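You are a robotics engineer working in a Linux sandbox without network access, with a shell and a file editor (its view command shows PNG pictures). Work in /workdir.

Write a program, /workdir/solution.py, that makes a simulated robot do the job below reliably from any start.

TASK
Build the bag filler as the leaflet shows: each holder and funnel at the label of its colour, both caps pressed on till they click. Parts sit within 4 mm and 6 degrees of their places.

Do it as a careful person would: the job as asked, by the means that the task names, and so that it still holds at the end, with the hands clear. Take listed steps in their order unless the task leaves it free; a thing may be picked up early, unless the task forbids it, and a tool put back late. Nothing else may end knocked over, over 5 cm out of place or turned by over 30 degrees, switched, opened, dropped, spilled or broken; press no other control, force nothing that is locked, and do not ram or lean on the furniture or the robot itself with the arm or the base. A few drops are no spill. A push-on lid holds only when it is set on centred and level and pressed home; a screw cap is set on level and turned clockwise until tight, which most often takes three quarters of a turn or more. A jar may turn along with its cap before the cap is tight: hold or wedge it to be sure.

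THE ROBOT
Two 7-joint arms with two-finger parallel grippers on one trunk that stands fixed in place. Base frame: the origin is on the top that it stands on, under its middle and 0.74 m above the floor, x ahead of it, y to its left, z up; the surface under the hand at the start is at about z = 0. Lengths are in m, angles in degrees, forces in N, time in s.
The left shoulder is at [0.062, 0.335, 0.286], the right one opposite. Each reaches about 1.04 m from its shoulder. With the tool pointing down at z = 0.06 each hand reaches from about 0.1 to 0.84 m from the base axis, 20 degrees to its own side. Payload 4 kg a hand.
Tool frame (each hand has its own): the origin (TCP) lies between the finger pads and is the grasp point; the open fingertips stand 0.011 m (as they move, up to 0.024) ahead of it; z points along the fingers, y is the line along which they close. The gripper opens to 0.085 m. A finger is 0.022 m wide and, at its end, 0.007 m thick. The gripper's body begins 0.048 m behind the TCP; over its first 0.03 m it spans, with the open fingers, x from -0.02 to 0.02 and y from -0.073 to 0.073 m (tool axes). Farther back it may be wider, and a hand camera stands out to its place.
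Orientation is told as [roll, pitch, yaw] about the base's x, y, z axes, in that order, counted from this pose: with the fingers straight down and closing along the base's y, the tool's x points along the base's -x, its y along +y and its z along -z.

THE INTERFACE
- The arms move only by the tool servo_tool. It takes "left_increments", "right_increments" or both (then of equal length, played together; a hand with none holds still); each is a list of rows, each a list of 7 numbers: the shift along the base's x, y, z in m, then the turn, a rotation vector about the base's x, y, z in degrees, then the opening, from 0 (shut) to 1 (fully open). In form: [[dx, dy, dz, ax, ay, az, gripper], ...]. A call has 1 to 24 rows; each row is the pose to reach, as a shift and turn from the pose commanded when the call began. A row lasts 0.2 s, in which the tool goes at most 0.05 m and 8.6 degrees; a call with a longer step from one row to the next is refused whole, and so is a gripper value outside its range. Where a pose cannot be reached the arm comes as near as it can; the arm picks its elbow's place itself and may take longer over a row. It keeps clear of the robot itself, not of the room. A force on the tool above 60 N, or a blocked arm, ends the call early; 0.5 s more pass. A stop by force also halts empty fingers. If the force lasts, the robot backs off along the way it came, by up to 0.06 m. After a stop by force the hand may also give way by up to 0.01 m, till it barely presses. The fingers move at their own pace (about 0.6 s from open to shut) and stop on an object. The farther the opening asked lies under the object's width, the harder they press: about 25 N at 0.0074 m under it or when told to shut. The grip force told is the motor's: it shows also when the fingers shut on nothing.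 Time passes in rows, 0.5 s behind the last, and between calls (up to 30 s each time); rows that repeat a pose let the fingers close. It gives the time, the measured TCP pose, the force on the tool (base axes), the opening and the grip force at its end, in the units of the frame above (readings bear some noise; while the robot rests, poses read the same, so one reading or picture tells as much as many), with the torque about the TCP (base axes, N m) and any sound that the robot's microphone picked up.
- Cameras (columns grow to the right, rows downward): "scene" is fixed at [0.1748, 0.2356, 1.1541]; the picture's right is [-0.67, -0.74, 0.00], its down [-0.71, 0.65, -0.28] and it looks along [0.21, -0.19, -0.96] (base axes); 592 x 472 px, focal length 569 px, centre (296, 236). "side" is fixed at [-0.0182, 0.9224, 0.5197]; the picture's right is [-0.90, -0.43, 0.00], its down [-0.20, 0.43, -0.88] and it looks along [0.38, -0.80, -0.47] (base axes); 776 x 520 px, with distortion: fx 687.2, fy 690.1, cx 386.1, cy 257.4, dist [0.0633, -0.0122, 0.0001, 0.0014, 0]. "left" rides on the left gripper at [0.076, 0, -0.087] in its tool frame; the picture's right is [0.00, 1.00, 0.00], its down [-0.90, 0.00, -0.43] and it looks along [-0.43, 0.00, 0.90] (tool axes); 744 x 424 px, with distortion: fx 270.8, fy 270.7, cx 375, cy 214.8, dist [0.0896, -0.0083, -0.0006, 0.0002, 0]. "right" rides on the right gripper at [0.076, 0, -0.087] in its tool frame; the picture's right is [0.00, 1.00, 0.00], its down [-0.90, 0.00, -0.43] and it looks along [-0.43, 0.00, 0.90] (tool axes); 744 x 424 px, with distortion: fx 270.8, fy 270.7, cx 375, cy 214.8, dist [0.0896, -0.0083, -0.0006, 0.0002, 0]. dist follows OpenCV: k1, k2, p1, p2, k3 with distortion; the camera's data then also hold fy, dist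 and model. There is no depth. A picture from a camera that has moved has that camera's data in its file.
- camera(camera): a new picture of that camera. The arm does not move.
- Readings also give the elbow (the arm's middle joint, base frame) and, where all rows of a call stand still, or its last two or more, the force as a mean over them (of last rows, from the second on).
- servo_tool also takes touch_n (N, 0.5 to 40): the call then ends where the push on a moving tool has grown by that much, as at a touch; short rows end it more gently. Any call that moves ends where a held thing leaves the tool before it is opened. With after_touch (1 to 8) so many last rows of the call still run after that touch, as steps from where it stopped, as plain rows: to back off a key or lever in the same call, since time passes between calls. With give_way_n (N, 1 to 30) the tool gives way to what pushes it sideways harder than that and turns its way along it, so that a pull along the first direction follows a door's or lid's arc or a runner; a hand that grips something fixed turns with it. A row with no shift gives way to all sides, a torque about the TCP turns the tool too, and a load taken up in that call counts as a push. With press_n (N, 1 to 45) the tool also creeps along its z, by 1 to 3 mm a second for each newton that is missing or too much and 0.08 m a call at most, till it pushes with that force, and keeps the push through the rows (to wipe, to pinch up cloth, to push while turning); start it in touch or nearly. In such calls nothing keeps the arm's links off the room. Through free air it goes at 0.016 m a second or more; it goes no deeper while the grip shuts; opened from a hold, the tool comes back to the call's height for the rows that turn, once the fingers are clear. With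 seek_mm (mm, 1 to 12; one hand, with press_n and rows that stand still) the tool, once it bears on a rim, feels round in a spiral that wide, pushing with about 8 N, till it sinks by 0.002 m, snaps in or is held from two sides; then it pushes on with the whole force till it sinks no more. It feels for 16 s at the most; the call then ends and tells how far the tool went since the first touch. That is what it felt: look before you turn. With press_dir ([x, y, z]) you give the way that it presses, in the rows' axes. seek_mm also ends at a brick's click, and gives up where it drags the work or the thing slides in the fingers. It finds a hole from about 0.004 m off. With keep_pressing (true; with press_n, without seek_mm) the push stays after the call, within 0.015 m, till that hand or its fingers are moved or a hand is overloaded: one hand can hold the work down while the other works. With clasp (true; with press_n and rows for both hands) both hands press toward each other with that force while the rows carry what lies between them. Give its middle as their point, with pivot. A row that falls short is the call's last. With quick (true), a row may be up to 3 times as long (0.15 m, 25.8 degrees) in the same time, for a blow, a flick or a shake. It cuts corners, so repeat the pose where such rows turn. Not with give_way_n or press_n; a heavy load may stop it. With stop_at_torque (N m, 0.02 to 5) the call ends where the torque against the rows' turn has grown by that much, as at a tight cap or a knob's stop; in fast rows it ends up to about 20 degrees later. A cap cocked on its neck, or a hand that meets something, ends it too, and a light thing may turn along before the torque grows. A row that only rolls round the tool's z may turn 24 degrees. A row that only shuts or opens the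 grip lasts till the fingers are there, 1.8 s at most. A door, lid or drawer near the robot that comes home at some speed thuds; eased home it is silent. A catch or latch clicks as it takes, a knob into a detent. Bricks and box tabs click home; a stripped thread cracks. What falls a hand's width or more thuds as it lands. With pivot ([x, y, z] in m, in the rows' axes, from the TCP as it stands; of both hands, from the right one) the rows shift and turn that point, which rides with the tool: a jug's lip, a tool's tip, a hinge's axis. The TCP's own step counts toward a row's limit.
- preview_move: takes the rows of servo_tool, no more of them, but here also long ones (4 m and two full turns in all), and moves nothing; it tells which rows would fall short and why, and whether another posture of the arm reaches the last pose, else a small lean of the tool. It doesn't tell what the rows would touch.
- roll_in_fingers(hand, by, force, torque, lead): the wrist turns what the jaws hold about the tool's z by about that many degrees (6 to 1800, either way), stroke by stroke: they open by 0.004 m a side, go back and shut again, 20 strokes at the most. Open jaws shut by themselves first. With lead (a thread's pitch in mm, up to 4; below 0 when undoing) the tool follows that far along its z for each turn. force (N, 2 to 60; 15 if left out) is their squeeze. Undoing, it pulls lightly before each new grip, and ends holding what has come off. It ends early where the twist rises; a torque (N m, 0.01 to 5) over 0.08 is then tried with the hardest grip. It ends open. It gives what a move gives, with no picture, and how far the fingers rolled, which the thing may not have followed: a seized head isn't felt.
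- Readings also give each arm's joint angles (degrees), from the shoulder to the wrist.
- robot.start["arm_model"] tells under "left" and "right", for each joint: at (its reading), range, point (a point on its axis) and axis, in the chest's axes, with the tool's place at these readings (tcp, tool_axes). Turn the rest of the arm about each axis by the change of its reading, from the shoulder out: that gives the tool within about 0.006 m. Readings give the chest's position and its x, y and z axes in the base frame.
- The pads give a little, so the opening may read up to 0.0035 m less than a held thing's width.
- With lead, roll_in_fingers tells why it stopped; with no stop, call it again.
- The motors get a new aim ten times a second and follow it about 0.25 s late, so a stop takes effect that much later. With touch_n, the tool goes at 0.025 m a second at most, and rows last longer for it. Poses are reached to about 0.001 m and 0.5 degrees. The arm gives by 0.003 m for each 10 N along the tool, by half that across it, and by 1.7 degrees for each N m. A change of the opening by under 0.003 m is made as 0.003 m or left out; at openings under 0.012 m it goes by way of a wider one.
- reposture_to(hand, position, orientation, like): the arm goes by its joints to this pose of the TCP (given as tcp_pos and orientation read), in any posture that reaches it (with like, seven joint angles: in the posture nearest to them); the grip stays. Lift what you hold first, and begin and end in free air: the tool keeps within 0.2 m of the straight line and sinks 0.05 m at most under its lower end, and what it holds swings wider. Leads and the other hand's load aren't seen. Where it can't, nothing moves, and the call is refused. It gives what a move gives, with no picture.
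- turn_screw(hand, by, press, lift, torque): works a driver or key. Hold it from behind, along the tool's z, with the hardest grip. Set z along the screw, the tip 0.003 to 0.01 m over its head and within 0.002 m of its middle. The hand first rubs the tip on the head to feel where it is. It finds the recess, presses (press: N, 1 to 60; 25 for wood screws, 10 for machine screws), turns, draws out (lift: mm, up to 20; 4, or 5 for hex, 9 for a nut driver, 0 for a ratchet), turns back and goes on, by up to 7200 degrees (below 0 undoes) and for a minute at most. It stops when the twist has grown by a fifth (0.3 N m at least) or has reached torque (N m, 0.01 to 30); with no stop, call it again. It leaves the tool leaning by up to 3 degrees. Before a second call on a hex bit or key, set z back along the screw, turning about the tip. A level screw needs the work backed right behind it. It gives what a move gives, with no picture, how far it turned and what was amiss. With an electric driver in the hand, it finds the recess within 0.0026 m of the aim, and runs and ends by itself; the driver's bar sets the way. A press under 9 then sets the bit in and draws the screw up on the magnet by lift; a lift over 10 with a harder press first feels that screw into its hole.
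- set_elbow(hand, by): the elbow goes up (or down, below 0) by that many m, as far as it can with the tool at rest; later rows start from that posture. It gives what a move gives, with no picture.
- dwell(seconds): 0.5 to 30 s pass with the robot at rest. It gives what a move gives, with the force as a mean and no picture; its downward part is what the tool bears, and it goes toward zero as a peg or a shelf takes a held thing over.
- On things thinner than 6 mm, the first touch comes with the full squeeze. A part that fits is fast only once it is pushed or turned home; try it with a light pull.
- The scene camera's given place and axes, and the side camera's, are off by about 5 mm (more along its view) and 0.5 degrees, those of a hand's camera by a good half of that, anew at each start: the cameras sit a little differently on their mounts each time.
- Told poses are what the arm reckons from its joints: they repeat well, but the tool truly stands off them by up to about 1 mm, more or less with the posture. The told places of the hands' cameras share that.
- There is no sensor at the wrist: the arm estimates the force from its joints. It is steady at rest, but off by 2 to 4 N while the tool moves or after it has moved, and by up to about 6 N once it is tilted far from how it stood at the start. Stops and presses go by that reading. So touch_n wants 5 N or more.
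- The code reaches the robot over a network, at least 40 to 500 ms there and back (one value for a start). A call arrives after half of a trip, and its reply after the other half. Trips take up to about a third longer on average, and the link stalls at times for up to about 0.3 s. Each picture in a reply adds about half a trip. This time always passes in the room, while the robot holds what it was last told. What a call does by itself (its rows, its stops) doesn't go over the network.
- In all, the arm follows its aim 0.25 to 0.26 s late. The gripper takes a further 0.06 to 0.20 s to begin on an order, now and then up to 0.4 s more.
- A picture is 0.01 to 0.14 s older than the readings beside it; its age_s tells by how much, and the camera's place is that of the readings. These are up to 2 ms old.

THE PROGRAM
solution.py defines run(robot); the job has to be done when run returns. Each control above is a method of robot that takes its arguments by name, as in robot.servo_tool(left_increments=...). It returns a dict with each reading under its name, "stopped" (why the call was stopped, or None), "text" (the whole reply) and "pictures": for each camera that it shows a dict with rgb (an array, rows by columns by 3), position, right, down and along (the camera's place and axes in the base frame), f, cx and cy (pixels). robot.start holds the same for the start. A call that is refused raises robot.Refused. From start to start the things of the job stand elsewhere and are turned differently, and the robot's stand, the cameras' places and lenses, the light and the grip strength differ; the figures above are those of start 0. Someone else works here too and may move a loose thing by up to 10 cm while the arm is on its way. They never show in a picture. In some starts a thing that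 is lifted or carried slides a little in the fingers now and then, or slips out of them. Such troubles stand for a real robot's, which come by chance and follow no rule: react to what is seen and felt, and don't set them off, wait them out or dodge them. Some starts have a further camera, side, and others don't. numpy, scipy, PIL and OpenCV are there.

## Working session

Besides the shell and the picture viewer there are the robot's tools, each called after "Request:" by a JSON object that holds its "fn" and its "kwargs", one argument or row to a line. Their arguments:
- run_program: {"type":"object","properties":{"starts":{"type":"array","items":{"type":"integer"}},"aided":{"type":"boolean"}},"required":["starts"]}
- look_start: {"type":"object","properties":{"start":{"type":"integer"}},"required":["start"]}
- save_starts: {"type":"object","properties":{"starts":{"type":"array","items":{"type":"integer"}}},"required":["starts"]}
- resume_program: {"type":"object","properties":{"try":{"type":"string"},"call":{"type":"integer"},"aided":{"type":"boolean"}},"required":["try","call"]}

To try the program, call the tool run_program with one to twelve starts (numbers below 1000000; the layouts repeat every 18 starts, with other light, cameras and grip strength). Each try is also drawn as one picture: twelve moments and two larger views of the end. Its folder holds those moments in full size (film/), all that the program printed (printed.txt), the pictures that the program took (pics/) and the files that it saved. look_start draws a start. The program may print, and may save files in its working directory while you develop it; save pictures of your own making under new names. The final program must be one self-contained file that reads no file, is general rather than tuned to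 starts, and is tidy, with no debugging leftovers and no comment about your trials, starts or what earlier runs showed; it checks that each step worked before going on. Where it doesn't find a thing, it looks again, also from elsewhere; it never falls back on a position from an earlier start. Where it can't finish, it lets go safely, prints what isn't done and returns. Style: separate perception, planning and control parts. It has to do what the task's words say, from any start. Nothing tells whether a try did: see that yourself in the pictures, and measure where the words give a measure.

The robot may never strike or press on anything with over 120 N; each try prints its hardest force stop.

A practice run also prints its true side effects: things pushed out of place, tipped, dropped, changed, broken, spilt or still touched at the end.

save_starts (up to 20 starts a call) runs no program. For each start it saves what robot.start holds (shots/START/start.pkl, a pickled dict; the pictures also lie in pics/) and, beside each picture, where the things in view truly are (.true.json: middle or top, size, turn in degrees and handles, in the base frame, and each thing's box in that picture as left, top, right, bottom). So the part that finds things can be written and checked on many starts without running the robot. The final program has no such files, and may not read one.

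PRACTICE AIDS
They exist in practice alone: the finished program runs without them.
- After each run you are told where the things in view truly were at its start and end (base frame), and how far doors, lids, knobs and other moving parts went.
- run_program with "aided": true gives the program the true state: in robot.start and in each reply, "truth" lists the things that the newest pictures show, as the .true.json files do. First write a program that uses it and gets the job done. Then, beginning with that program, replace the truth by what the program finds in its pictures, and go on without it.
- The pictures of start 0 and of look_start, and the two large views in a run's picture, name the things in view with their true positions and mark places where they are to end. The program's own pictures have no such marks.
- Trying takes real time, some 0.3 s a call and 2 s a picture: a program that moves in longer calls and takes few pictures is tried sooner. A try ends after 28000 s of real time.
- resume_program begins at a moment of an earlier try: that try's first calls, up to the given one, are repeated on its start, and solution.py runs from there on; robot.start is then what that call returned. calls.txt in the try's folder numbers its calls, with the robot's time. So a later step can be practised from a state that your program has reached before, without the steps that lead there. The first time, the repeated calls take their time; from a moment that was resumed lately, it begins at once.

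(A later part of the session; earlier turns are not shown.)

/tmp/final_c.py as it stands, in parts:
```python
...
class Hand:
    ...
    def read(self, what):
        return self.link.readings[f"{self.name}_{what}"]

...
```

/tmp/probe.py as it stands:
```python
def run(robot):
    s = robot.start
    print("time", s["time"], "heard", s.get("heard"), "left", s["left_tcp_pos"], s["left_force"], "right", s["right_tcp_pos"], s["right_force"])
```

```bash
cd /workdir && python3 - <<'E'
import glob,re
for f in sorted(glob.glob('runs/*/log.txt')):
    L=open(f).read().split('\n')
    for i,l in enumerate(L):
        if "'press_n': 40" in l:
            j=i
            while j>0 and not L[j].startswith('PLAN'): j-=1
            print(f,i,L[j][:70])
            for k in range(j,i+1):
                if 'heard' in L[k] or 'press_n' in L[k]: print('      ',L[k].strip()[:200])
E
echo; grep -h "heard" runs/0[23]*/log.txt | grep -i "snap\|click" | sed -E "s/.*servo [lr] [0-9]+ (\{[^}]*\})?.*/\1/" | sort | uniq -c
python3 - <<'E'
for d,a,b in (('042_start80',296,326),('041_start73',318,348)):
    rows=[l.split() for l in open(f'/workdir/runs/{d}/calls.txt') if l[:1].isdigit()]
    t=[float(r[1]) for r in rows]
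    print(d,' '.join(f"{r[0]}{r[3][0]}:{t[i]-t[i-1]:.1f}" for i,r in enumerate(rows) if a<=i<=b))
E
```

```text
runs/026_start49/log.txt 541 PLAN call 406 black cap [0.188 0.42  0.018] -> second cap left grip 1 
       434 servo l 2  t1056 [121.3, 187.6, 163.6] F [0.6, -0.9, 1.8] w 42.8  {'heard': 'snap'}
       442 servo l 10 {'press_n': 24, 'press_dir': [0, 0, -1]} t1071 [121.7, 189.4, 178.2] F [-0.4, 4.3, 24.6] w 0.0
       444 servo l 10 {'press_n': 40, 'press_dir': [0, 0, -1]} t1076 [122.0, 189.6, 178.2] F [0.4, 6.5, 38.5] w 0.0
runs/039_start55/log.txt 1093 PLAN call 768 SHOVE holder [0.228 0.094 0.04 ] left tilt 40 [-29.8, -1
       826 servo l 10 {'press_n': 24, 'press_dir': [0, 0, -1]} t2286 [400.6, 234.4, 178.3] F [0.2, 2.1, 24.1] w 0.0
       828 servo l 10 {'press_n': 40, 'press_dir': [0, 0, -1]} t2290 [402.2, 235.6, 178.0] F [-0.7, 2.3, 41.0] w 0.0
runs/039_start55/log.txt 1116 PLAN call 768 SHOVE holder [0.228 0.094 0.04 ] left tilt 40 [-29.8, -1
       826 servo l 10 {'press_n': 24, 'press_dir': [0, 0, -1]} t2286 [400.6, 234.4, 178.3] F [0.2, 2.1, 24.1] w 0.0
       828 servo l 10 {'press_n': 40, 'press_dir': [0, 0, -1]} t2290 [402.2, 235.6, 178.0] F [-0.7, 2.3, 41.0] w 0.0
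       844 servo l 10 {'press_n': 24, 'press_dir': [0, 0, -1]} t2330 [401.5, 234.2, 178.3] F [-0.1, 1.5, 25.0] w 0.0
       846 servo l 10 {'press_n': 40, 'press_dir': [0, 0, -1]} t2334 [402.8, 234.9, 178.1] F [-0.7, 0.4, 40.1] w 0.0
runs/039_start55/log.txt 1138 PLAN call 768 SHOVE holder [0.228 0.094 0.04 ] left tilt 40 [-29.8, -1
       826 servo l 10 {'press_n': 24, 'press_dir': [0, 0, -1]} t2286 [400.6, 234.4, 178.3] F [0.2, 2.1, 24.1] w 0.0
       828 servo l 10 {'press_n': 40, 'press_dir': [0, 0, -1]} t2290 [402.2, 235.6, 178.0] F [-0.7, 2.3, 41.0] w 0.0
       844 servo l 10 {'press_n': 24, 'press_dir': [0, 0, -1]} t2330 [401.5, 234.2, 178.3] F [-0.1, 1.5, 25.0] w 0.0
       846 servo l 10 {'press_n': 40, 'press_dir': [0, 0, -1]} t2334 [402.8, 234.9, 178.1] F [-0.7, 0.4, 40.1] w 0.0
       862 servo l 10 {'press_n': 24, 'press_dir': [0, 0, -1]} t2373 [401.5, 234.0, 178.3] F [-0.5, 0.3, 25.0] w 0.0
       864 servo l 10 {'press_n': 40, 'press_dir': [0, 0, -1]} t2377 [402.5, 234.7, 178.2] F [-0.9, 0.7, 40.4] w 0.0
runs/039_start55/log.txt 1224 PLAN call 768 SHOVE holder [0.228 0.094 0.04 ] left tilt 40 [-29.8, -1
       826 servo l 10 {'press_n': 24, 'press_dir': [0, 0, -1]} t2286 [400.6, 234.4, 178.3] F [0.2, 2.1, 24.1] w 0.0
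       828 servo l 10 {'press_n': 40, 'press_dir': [0, 0, -1]} t2290 [402.2, 235.6, 178.0] F [-0.7, 2.3, 41.0] w 0.0
       844 servo l 10 {'press_n': 24, 'press_dir': [0, 0, -1]} t2330 [401.5, 234.2, 178.3] F [-0.1, 1.5, 25.0] w 0.0
       846 servo l 10 {'press_n': 40, 'press_dir': [0, 0, -1]} t2334 [402.8, 234.9, 178.1] F [-0.7, 0.4, 40.1] w 0.0
       862 servo l 10 {'press_n': 24, 'press_dir': [0, 0, -1]} t2373 [401.5, 234.0, 178.3] F [-0.5, 0.3, 25.0] w 0.0
       864 servo l 10 {'press_n': 40, 'press_dir': [0, 0, -1]} t2377 [402.5, 234.7, 178.2] F [-0.9, 0.7, 40.4] w 0.0
       939 servo l 10 {'press_n': 24, 'press_dir': [0, 0, -1]} t2562 [401.6, 235.0, 178.2] F [0.8, -0.4, 23.8] w 0.0
       941 servo l 10 {'press_n': 40, 'press_dir': [0, 0, -1]} t2566 [403.1, 235.7, 178.0] F [-0.3, 0.8, 40.5] w 0.0
runs/040_start55/log.txt 599 PLAN call 425 black cap [0.226 0.601 0.017] -> first cap left grip 0 t
       447 servo l 10 {'press_n': 9, 'press_dir': [0, 0, -1], 'seek_mm': 3} t1035 [171.4, 71.3, 169.7] F [-1.4, 0.9, 8.6] w 22.3  {'the left tool went since the first touch': [0.0, -0.0021, -0.0008]}
       462 servo l 10 {'press_n': 24, 'press_dir': [0, 0, -1]} t1058 [172.2, 72.0, 185.7] F [-0.1, 1.7, 23.6] w 0.0
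       464 servo l 10 {'press_n': 40, 'press_dir': [0, 0, -1]} t1062 [172.0, 71.4, 185.2] F [-0.7, 3.3, 41.6] w 0.0

      1 
     60 {'press_n': 24, 'press_dir': [0, 0, -1]}
     21 {'touch_n': 6.0}
042_start80 297c:0.2 298s:1.2 299s:3.9 300c:0.1 301s:2.0 302s:1.5 303s:1.2 304s:6.1 305s:1.0 306r:2.2 307s:1.3 308c:0.1 309s:2.7 310c:0.2 311s:1.9 312s:2.9 313s:1.3 314s:1.8 315s:1.4 316c:0.3 317s:1.8 318s:1.4 319s:1.6 320s:2.7 321s:2.6 322s:1.5 323s:2.7 324s:1.6 325s:1.9 326s:1.0 327s:3.4
041_start73 319s:3.9 320c:0.3 321s:2.2 322s:1.7 323s:1.3 324s:6.0 325s:1.3 326r:2.2 327s:2.7 328r:2.4 329s:2.3 330c:0.2 331s:3.2 332c:0.2 333s:2.3 334s:3.0 335s:1.3 336s:1.8 337s:1.5 338c:0.2 339s:1.6 340s:1.5 341s:1.7 342s:2.3 343s:2.7 344s:1.5 345s:2.7 346s:1.6 347s:2.0 348s:1.2 349s:2.3
```

```bash
cd /workdir && cp /tmp/probe.py solution.py
```

```text
(no output)
```

Request:
{"fn": "resume_program", "kwargs": {
  "try": "042_start80",
  "call": 312
}}

```text
start 80: the program ran to its end; ended at 684 s after 0 calls; force stops 0; side effects: filler cap is still touched; picture: runs/045_start80/film.png
truly, at the start (base frame, m): filler base middle [0.321, 0.104, 0.013], turned -23.0 degrees; upright middle [0.511, 0.514, 0.078], turned -93.0 degrees; upright middle [0.507, 0.439, 0.078], turned -93.0 degrees; funnel deck middle [0.431, 0.338, 0.021], turned -3.0 degrees; red bag holder middle [0.239, -0.373, 0.034], turned -112.0 degrees; red funnel middle [0.437, -0.253, 0.05], turned -124.0 degrees; stopper middle [0.248, -0.31, 0.047], turned -177.0 degrees; yellow bag holder middle [0.222, -0.203, 0.034], turned 12.0 degrees; yellow funnel middle [0.411, -0.413, 0.05], turned -30.0 degrees; stopper middle [0.336, -0.312, 0.047], turned 32.0 degrees; green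 bag holder middle [0.2, -0.302, 0.034], turned -86.0 degrees; green funnel middle [0.332, -0.212, 0.05], turned 18.0 degrees; stopper middle [0.323, -0.4, 0.047], turned 20.0 degrees; locking cap middle [0.232, 0.427, 0.01], turned -43.0 degrees; locking cap middle [0.387, 0.456, 0.018], turned 26.0 degrees; filler leaflet middle [0.62, 0.05, 0.133], turned -90.0 degrees
truly, at the end (base frame, m): filler base middle [0.321, 0.104, 0.013], turned -23.0 degrees; upright middle [0.194, 0.158, 0.076], turned 157.0 degrees; upright middle [0.448, 0.05, 0.076], turned 157.0 degrees; funnel deck middle [0.322, 0.104, 0.129], turned -23.0 degrees; red bag holder middle [0.248, 0.136, 0.044], turned -23.0 degrees; red funnel middle [0.437, -0.253, 0.05], turned -124.0 degrees; stopper middle [0.248, -0.31, 0.047], turned -177.0 degrees; yellow bag holder middle [0.321, 0.104, 0.044], turned -23.0 degrees; yellow funnel middle [0.411, -0.413, 0.05], turned -30.0 degrees; stopper middle [0.336, -0.312, 0.047], turned 32.0 degrees; green bag holder middle [0.395, 0.073, 0.044], turned -23.0 degrees; green funnel middle [0.332, -0.212, 0.05], turned 18.0 degrees; stopper middle [0.323, -0.4, 0.047], turned 20.0 degrees; locking cap middle [0.195, 0.158, 0.145], turned -122.0 degrees; locking cap middle [0.387, 0.456, 0.018], turned 26.0 degrees; funnel board middle [0.31, -0.295, 0.012], turned -86.0 degrees
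time 683.6 heard None left [0.1986, 0.1533, 0.1635] [-0.1, -2.0, 2.5] right [0.2574, -0.3805, 0.2699] [0.0, 1.6, 2.2]
```

Request:
{"fn": "resume_program", "kwargs": {
  "try": "041_start73",
  "call": 334
}}

```text
start 73: the program ran to its end; ended at 744 s after 0 calls; force stops 0; side effects: filler cap is still touched; picture: runs/046_start73/film.png
truly, at the start (base frame, m): filler base middle [0.284, 0.156, 0.013], turned 34.0 degrees; upright middle [0.385, 0.581, 0.078], turned -83.0 degrees; upright middle [0.393, 0.506, 0.078], turned -83.0 degrees; funnel deck middle [0.336, 0.394, 0.021], turned 7.0 degrees; red bag holder middle [0.193, -0.261, 0.034], turned -113.0 degrees; red funnel middle [0.432, -0.172, 0.05], turned -90.0 degrees; stopper middle [0.415, -0.237, 0.047], turned -36.0 degrees; yellow bag holder middle [0.264, -0.046, 0.034], turned 25.0 degrees; yellow funnel middle [0.321, -0.305, 0.05], turned 42.0 degrees; stopper middle [0.491, -0.322, 0.039], turned -127.0 degrees; green bag holder middle [0.218, -0.157, 0.034], turned -47.0 degrees; green funnel middle [0.439, -0.044, 0.05], turned 126.0 degrees; stopper middle [0.497, -0.122, 0.047], turned -148.0 degrees; locking cap middle [0.224, 0.598, 0.018], turned -47.0 degrees; locking cap middle [0.191, 0.516, 0.018], turned 112.0 degrees; funnel board middle [0.337, -0.172, 0.012], turned -90.0 degrees
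truly, at the end (base frame, m): filler base middle [0.284, 0.156, 0.013], turned 34.0 degrees; upright middle [0.17, 0.078, 0.076], turned -146.0 degrees; upright middle [0.399, 0.234, 0.076], turned -146.0 degrees; funnel deck middle [0.284, 0.156, 0.129], turned 34.0 degrees; red bag holder middle [0.219, 0.111, 0.044], turned 34.0 degrees; red funnel middle [0.432, -0.172, 0.05], turned -90.0 degrees; stopper middle [0.415, -0.237, 0.047], turned -36.0 degrees; yellow bag holder middle [0.285, 0.156, 0.044], turned 34.0 degrees; yellow funnel middle [0.321, -0.305, 0.05], turned 42.0 degrees; stopper middle [0.491, -0.322, 0.039], turned -127.0 degrees; green bag holder middle [0.351, 0.202, 0.044], turned 34.0 degrees; green funnel middle [0.439, -0.044, 0.05], turned 126.0 degrees; stopper middle [0.497, -0.122, 0.047], turned -148.0 degrees; locking cap middle [0.17, 0.078, 0.145], turned -174.0 degrees; locking cap middle [0.399, 0.234, 0.144], turned 48.0 degrees; funnel board middle [0.337, -0.172, 0.012], turned -90.0 degrees
time 743.8 heard None left [0.1698, 0.078, 0.1622] [1.3, -2.5, 0.7] right [0.2574, -0.3811, 0.2706] [-0.3, -2.0, 0.6]
```

Request:
{"fn": "resume_program", "kwargs": {
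  "try": "042_start81",
  "call": 295
}}

```text
start 81: the program ran to its end; ended at 771 s after 0 calls; force stops 0; side effects: filler cap is still touched; picture: runs/047_start81/film.png
truly, at the start (base frame, m): filler base middle [0.317, 0.277, 0.013], turned 6.0 degrees; upright middle [0.392, 0.616, 0.078], turned -103.0 degrees; upright middle [0.374, 0.543, 0.078], turned -103.0 degrees; funnel deck middle [0.282, 0.457, 0.021], turned -13.0 degrees; red bag holder middle [0.248, -0.183, 0.034], turned -97.0 degrees; red funnel middle [0.412, -0.068, 0.05], turned 22.0 degrees; stopper middle [0.183, -0.178, 0.047], turned 162.0 degrees; yellow bag holder middle [0.236, 0.027, 0.034], turned -92.0 degrees; yellow funnel middle [0.48, -0.191, 0.05], turned -150.0 degrees; stopper middle [0.277, -0.082, 0.047], turned 58.0 degrees; green bag holder middle [0.201, -0.08, 0.034], turned 43.0 degrees; green funnel middle [0.471, 0.054, 0.05], turned -103.0 degrees; stopper middle [0.301, -0.146, 0.047], turned -178.0 degrees; locking cap middle [0.233, 0.679, 0.018], turned 177.0 degrees; locking cap middle [0.262, 0.559, 0.018], turned -137.0 degrees; funnel board middle [0.343, -0.064, 0.012], turned -92.0 degrees
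truly, at the end (base frame, m): filler base middle [0.317, 0.277, 0.013], turned 6.0 degrees; upright middle [0.18, 0.264, 0.076], turned -174.0 degrees; upright middle [0.455, 0.292, 0.076], turned -174.0 degrees; funnel deck middle [0.318, 0.278, 0.129], turned 6.0 degrees; red bag holder middle [0.237, 0.269, 0.044], turned 6.0 degrees; stopper middle [0.183, -0.178, 0.047], turned 162.0 degrees; yellow bag holder middle [0.317, 0.277, 0.044], turned 6.0 degrees; yellow funnel middle [0.48, -0.191, 0.05], turned -150.0 degrees; stopper middle [0.277, -0.082, 0.047], turned 58.0 degrees; green bag holder middle [0.397, 0.285, 0.044], turned -174.0 degrees; green funnel middle [0.471, 0.054, 0.05], turned -103.0 degrees; stopper middle [0.301, -0.146, 0.047], turned -178.0 degrees; locking cap middle [0.233, 0.679, 0.018], turned 177.0 degrees; locking cap middle [0.181, 0.264, 0.144], turned 146.0 degrees; filler frame board middle [0.301, 0.54, 0.011], turned -103.0 degrees; funnel board middle [0.343, -0.064, 0.012], turned -92.0 degrees
time 770.7 heard snap left [0.1625, 0.5062, 0.2707] [1.8, 0.7, 0.4] right [0.1832, 0.2633, 0.1772] [0.7, -5.6, 23.8]
```

```bash
cd /workdir && cp /tmp/final_c.py solution.py && cmp solution.py /tmp/final_c.py && echo restored
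```

```text
restored
```

```bash
cd /workdir && cp /tmp/probe.py solution.py; sed -n 525,545p runs/026_start49/log.txt | cut -c1-200; grep -n "_let_go" -A14 /tmp/final_c.py | sed -n 1,60p
```

```text
   430 servo l 3  t1048 [121.4, 187.7, 179.9] F [-0.3, -0.1, 1.3] w 22.9  
   431 LOOK l view 90 _lined_up
      inhand cap 0.71 moved [-0.2, 0.2, 0.4] 0.0 err[-0.4, 0.7, -0.2] tilt 0.3/0
      followed base 0.67 moved [-0.3, 0.0, 0.0] 0.2 err[-0.9, 0.9, 1.2] tilt 0.1/0 dyaw -0.2
   432 servo l 2  t1051 [121.2, 186.7, 180.0] F [-0.4, 0.2, 1.4] w 22.9  
   433 servo l 13 {'touch_n': 6.0} t1054 [121.2, 187.6, 163.7] F [0.5, -1.0, 2.9] w 22.9 TOUCH 
   434 servo l 2  t1056 [121.3, 187.6, 163.6] F [0.6, -0.9, 1.8] w 42.8  {'heard': 'snap'}
   435 servo l 5 {'touch_n': 12.0} t1058 [123.9, 183.1, 182.9] F [0.2, 0.7, 3.0] w 42.8  
   436 servo l 4  t1059 [129.7, 171.9, 230.5] F [0.3, -0.3, 3.4] w 42.8  
   437 LOOK l view 91 confirm
      followed cap 0.51 moved [1.0, -1.6, -0.4] 0.5 err[0.4, -1.3, 3.5] tilt 0.4/0
   438 servo l 4  t1062 [119.7, 190.3, 260.3] F [-0.3, -0.5, 0.9] w 42.8  
   439 servo l 2  t1064 [119.3, 190.4, 260.0] F [-0.5, -0.5, 0.8] w 0.0  
   440 servo l 5  t1066 [118.9, 191.0, 190.6] F [1.6, 0.7, 0.7] w 0.0  
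   441 servo l 10 {'touch_n': 6.0} t1068 [119.0, 190.7, 178.6] F [0.6, 0.9, 2.5] w 0.0 TOUCH 
   442 servo l 10 {'press_n': 24, 'press_dir': [0, 0, -1]} t1071 [121.7, 189.4, 178.2] F [-0.4, 4.3, 24.6] w 0.0  
   443 servo l 4  t1073 [119.1, 191.2, 178.6] F [0.7, 0.8, 3.5] w 0.0  
   444 servo l 10 {'press_n': 40, 'press_dir': [0, 0, -1]} t1076 [122.0, 189.6, 178.2] F [0.4, 6.5, 38.5] w 0.0  
   445 servo l 5  t1078 [119.5, 191.9, 178.4] F [1.1, 2.2, 3.3] w 0.0  
   446 servo l 6  t1080 [119.2, 190.5, 260.7] F [1.3, 1.2, 2.8] w 0.0  
PLAN call 446 black cap [0.132 0.561 0.018] -> first cap left grip 0 tilts 0/0 cpu 0 MB 361 real 758
2553:            self._let_go(hand, stance)
2554-            raise
2555-        hand.move(stance.above)
2556-
2557-    def _grasp(self, hand, stance):
2558-        thing, width = stance.thing, stance.grip.width
2559-        if hand.feel(stance.tool, 0.005, TOUCH):
2560-            hand.feel(stance.tool, 0.005, 1.5 * TOUCH)
2561-        self._expect(thing, hand.is_at(stance.tool, 0.003), "can't be reached with the fingers")
2562-        view = self.scout.look(hand)
2563-        self._expect(thing, self.scene.still_has(thing, view, 0.003, DOUBTFUL), "isn't between the fingers")
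2564-        hand.set_opening(max(width - SQUEEZE, 0))
2565-        self._expect(thing, -0.0045 < hand.opening - width < 0.003, "has not been gripped properly")
2566-        x, _, z = carry(inverse(stance.tool), hand.pose[:3, 3])
2567-        self._expect(thing, not hand.feel(shift(z=0.012) @ hand.aim, 0.004, 2 * TOUCH) or hand.opening < width - 0.0055,
--
2579:    def _let_go(self, hand, stance):
2580-        hand.load = None
2581-        hand.set_opening(stance.opening)
2582-        clear = shift(*stance.back) @ hand.aim
2583-        if hand.feel(shift(*0.02 * unit(stance.back)) @ hand.aim, 0.005, 2 * TOUCH):
2584-            hand.set_opening(min(stance.opening + 0.008, FULL_OPENING))
2585-        hand.move(clear)
2586-
2587-    def _lined_up(self, hand, stance, slot, least=LIKELY):
2588-        """The stance, set right for how the load sits in the fingers and, given a slot, for where that is."""
2589-        view, load = self.scout.look(hand), hand.load
2590-        downs = [-Z, -hand.pose[:3, :3] @ load.origin.tool[2, :3]]
2591-        held = seen_in_hand(load.thing.at(hand.pose @ inverse(load.origin.grip.tool)), view,
2592-                            downs[:1 + (angle_between(*downs) > 10)])
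2593-        grip = load.grip = Grip(inverse(held.pose) @ hand.pose, load.grip.width)
--
2631:        self._let_go(hand, stance)
2632-
2633-    @staticmethod
2634-    def _lower(hand, stance, depth):
2635-        """Lowers the load till it rests on something; how far above its goal that is."""
2636-        hand.move(shift(z=depth + ENTRY_HEIGHT) @ stance.tool, touch_n=2 * TOUCH)
2637-        hand.feel(shift(z=-0.01) @ stance.tool, 0.002, TOUCH)
2638-        return hand.pose[2, 3] - stance.tool[2, 3]
2639-
2640-    def _insert(self, hand, stance, slot, sighted):
2641-        """Lowers the load into the slot. Where it lands on the rim, or seems to have slid so far in the fingers
2642-        that the rim can't be told from the seat, the hand feels round for the way in."""
2643-        for spiral in (3, 5, 5):
2644-            hand.move(shift(z=slot.depth + ENTRY_HEIGHT) @ stance.tool, touch_n=2 * TOUCH)
2645-            stance = self._lined_up(hand, stance, sighted, DOUBTFUL)
```

Request:
{"fn": "resume_program", "kwargs": {
  "try": "042_start80",
  "call": 313
}}

```text
start 80: the program ran to its end; ended at 685 s after 0 calls; force stops 0; side effects: none; picture: runs/048_start80/film.png
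truly, at the start (base frame, m): filler base middle [0.321, 0.104, 0.013], turned -23.0 degrees; upright middle [0.511, 0.514, 0.078], turned -93.0 degrees; upright middle [0.507, 0.439, 0.078], turned -93.0 degrees; funnel deck middle [0.431, 0.338, 0.021], turned -3.0 degrees; red bag holder middle [0.239, -0.373, 0.034], turned -112.0 degrees; red funnel middle [0.437, -0.253, 0.05], turned -124.0 degrees; stopper middle [0.248, -0.31, 0.047], turned -177.0 degrees; yellow bag holder middle [0.222, -0.203, 0.034], turned 12.0 degrees; yellow funnel middle [0.411, -0.413, 0.05], turned -30.0 degrees; stopper middle [0.336, -0.312, 0.047], turned 32.0 degrees; green bag holder middle [0.2, -0.302, 0.034], turned -86.0 degrees; green funnel middle [0.332, -0.212, 0.05], turned 18.0 degrees; stopper middle [0.323, -0.4, 0.047], turned 20.0 degrees; locking cap middle [0.232, 0.427, 0.01], turned -43.0 degrees; locking cap middle [0.387, 0.456, 0.018], turned 26.0 degrees; filler leaflet middle [0.62, 0.05, 0.133], turned -90.0 degrees
truly, at the end (base frame, m): filler base middle [0.321, 0.104, 0.013], turned -23.0 degrees; upright middle [0.194, 0.158, 0.076], turned 157.0 degrees; upright middle [0.448, 0.05, 0.076], turned 157.0 degrees; funnel deck middle [0.321, 0.104, 0.129], turned -23.0 degrees; red bag holder middle [0.248, 0.136, 0.044], turned -23.0 degrees; red funnel middle [0.437, -0.253, 0.05], turned -124.0 degrees; stopper middle [0.248, -0.31, 0.047], turned -177.0 degrees; yellow bag holder middle [0.321, 0.104, 0.044], turned -23.0 degrees; yellow funnel middle [0.411, -0.413, 0.05], turned -30.0 degrees; stopper middle [0.336, -0.312, 0.047], turned 32.0 degrees; green bag holder middle [0.395, 0.073, 0.044], turned -23.0 degrees; green funnel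 middle [0.332, -0.212, 0.05], turned 18.0 degrees; stopper middle [0.323, -0.4, 0.047], turned 20.0 degrees; locking cap middle [0.195, 0.158, 0.145], turned -122.0 degrees; locking cap middle [0.387, 0.456, 0.018], turned 26.0 degrees; funnel board middle [0.31, -0.295, 0.012], turned -86.0 degrees
time 684.9 heard snap left [0.1987, 0.1533, 0.1635] [0.0, -1.8, 1.3] right [0.2574, -0.3806, 0.27] [0.0, 1.6, 2.1]
```

Request:
{"fn": "resume_program", "kwargs": {
  "try": "041_start73",
  "call": 335
}}

```text
start 73: the program ran to its end; ended at 745 s after 0 calls; force stops 0; side effects: none; picture: runs/049_start73/film.png
truly, at the start (base frame, m): filler base middle [0.284, 0.156, 0.013], turned 34.0 degrees; upright middle [0.385, 0.581, 0.078], turned -83.0 degrees; upright middle [0.393, 0.506, 0.078], turned -83.0 degrees; funnel deck middle [0.336, 0.394, 0.021], turned 7.0 degrees; red bag holder middle [0.193, -0.261, 0.034], turned -113.0 degrees; red funnel middle [0.432, -0.172, 0.05], turned -90.0 degrees; stopper middle [0.415, -0.237, 0.047], turned -36.0 degrees; yellow bag holder middle [0.264, -0.046, 0.034], turned 25.0 degrees; yellow funnel middle [0.321, -0.305, 0.05], turned 42.0 degrees; stopper middle [0.491, -0.322, 0.039], turned -127.0 degrees; green bag holder middle [0.218, -0.157, 0.034], turned -47.0 degrees; green funnel middle [0.439, -0.044, 0.05], turned 126.0 degrees; stopper middle [0.497, -0.122, 0.047], turned -148.0 degrees; locking cap middle [0.224, 0.598, 0.018], turned -47.0 degrees; locking cap middle [0.191, 0.516, 0.018], turned 112.0 degrees; funnel board middle [0.337, -0.172, 0.012], turned -90.0 degrees
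truly, at the end (base frame, m): filler base middle [0.284, 0.156, 0.013], turned 34.0 degrees; upright middle [0.17, 0.078, 0.076], turned -146.0 degrees; upright middle [0.399, 0.234, 0.076], turned -146.0 degrees; funnel deck middle [0.284, 0.156, 0.129], turned 34.0 degrees; red bag holder middle [0.219, 0.111, 0.044], turned 34.0 degrees; red funnel middle [0.432, -0.172, 0.05], turned -90.0 degrees; stopper middle [0.415, -0.237, 0.047], turned -36.0 degrees; yellow bag holder middle [0.285, 0.156, 0.044], turned 34.0 degrees; yellow funnel middle [0.321, -0.305, 0.05], turned 42.0 degrees; stopper middle [0.491, -0.322, 0.039], turned -127.0 degrees; green bag holder middle [0.351, 0.202, 0.044], turned 34.0 degrees; green funnel middle [0.439, -0.044, 0.05], turned 126.0 degrees; stopper middle [0.497, -0.122, 0.047], turned -148.0 degrees; locking cap middle [0.17, 0.078, 0.145], turned -174.0 degrees; locking cap middle [0.399, 0.234, 0.144], turned 48.0 degrees; funnel board middle [0.337, -0.172, 0.012], turned -90.0 degrees
time 745.1 heard snap left [0.1698, 0.0781, 0.1621] [1.2, -2.5, -0.3] right [0.2574, -0.3813, 0.2708] [-0.1, -1.9, 0.5]
```

```bash
cd /workdir && cp /tmp/final_c.py solution.py && cmp solution.py /tmp/final_c.py && echo restored
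```

```text
restored
```

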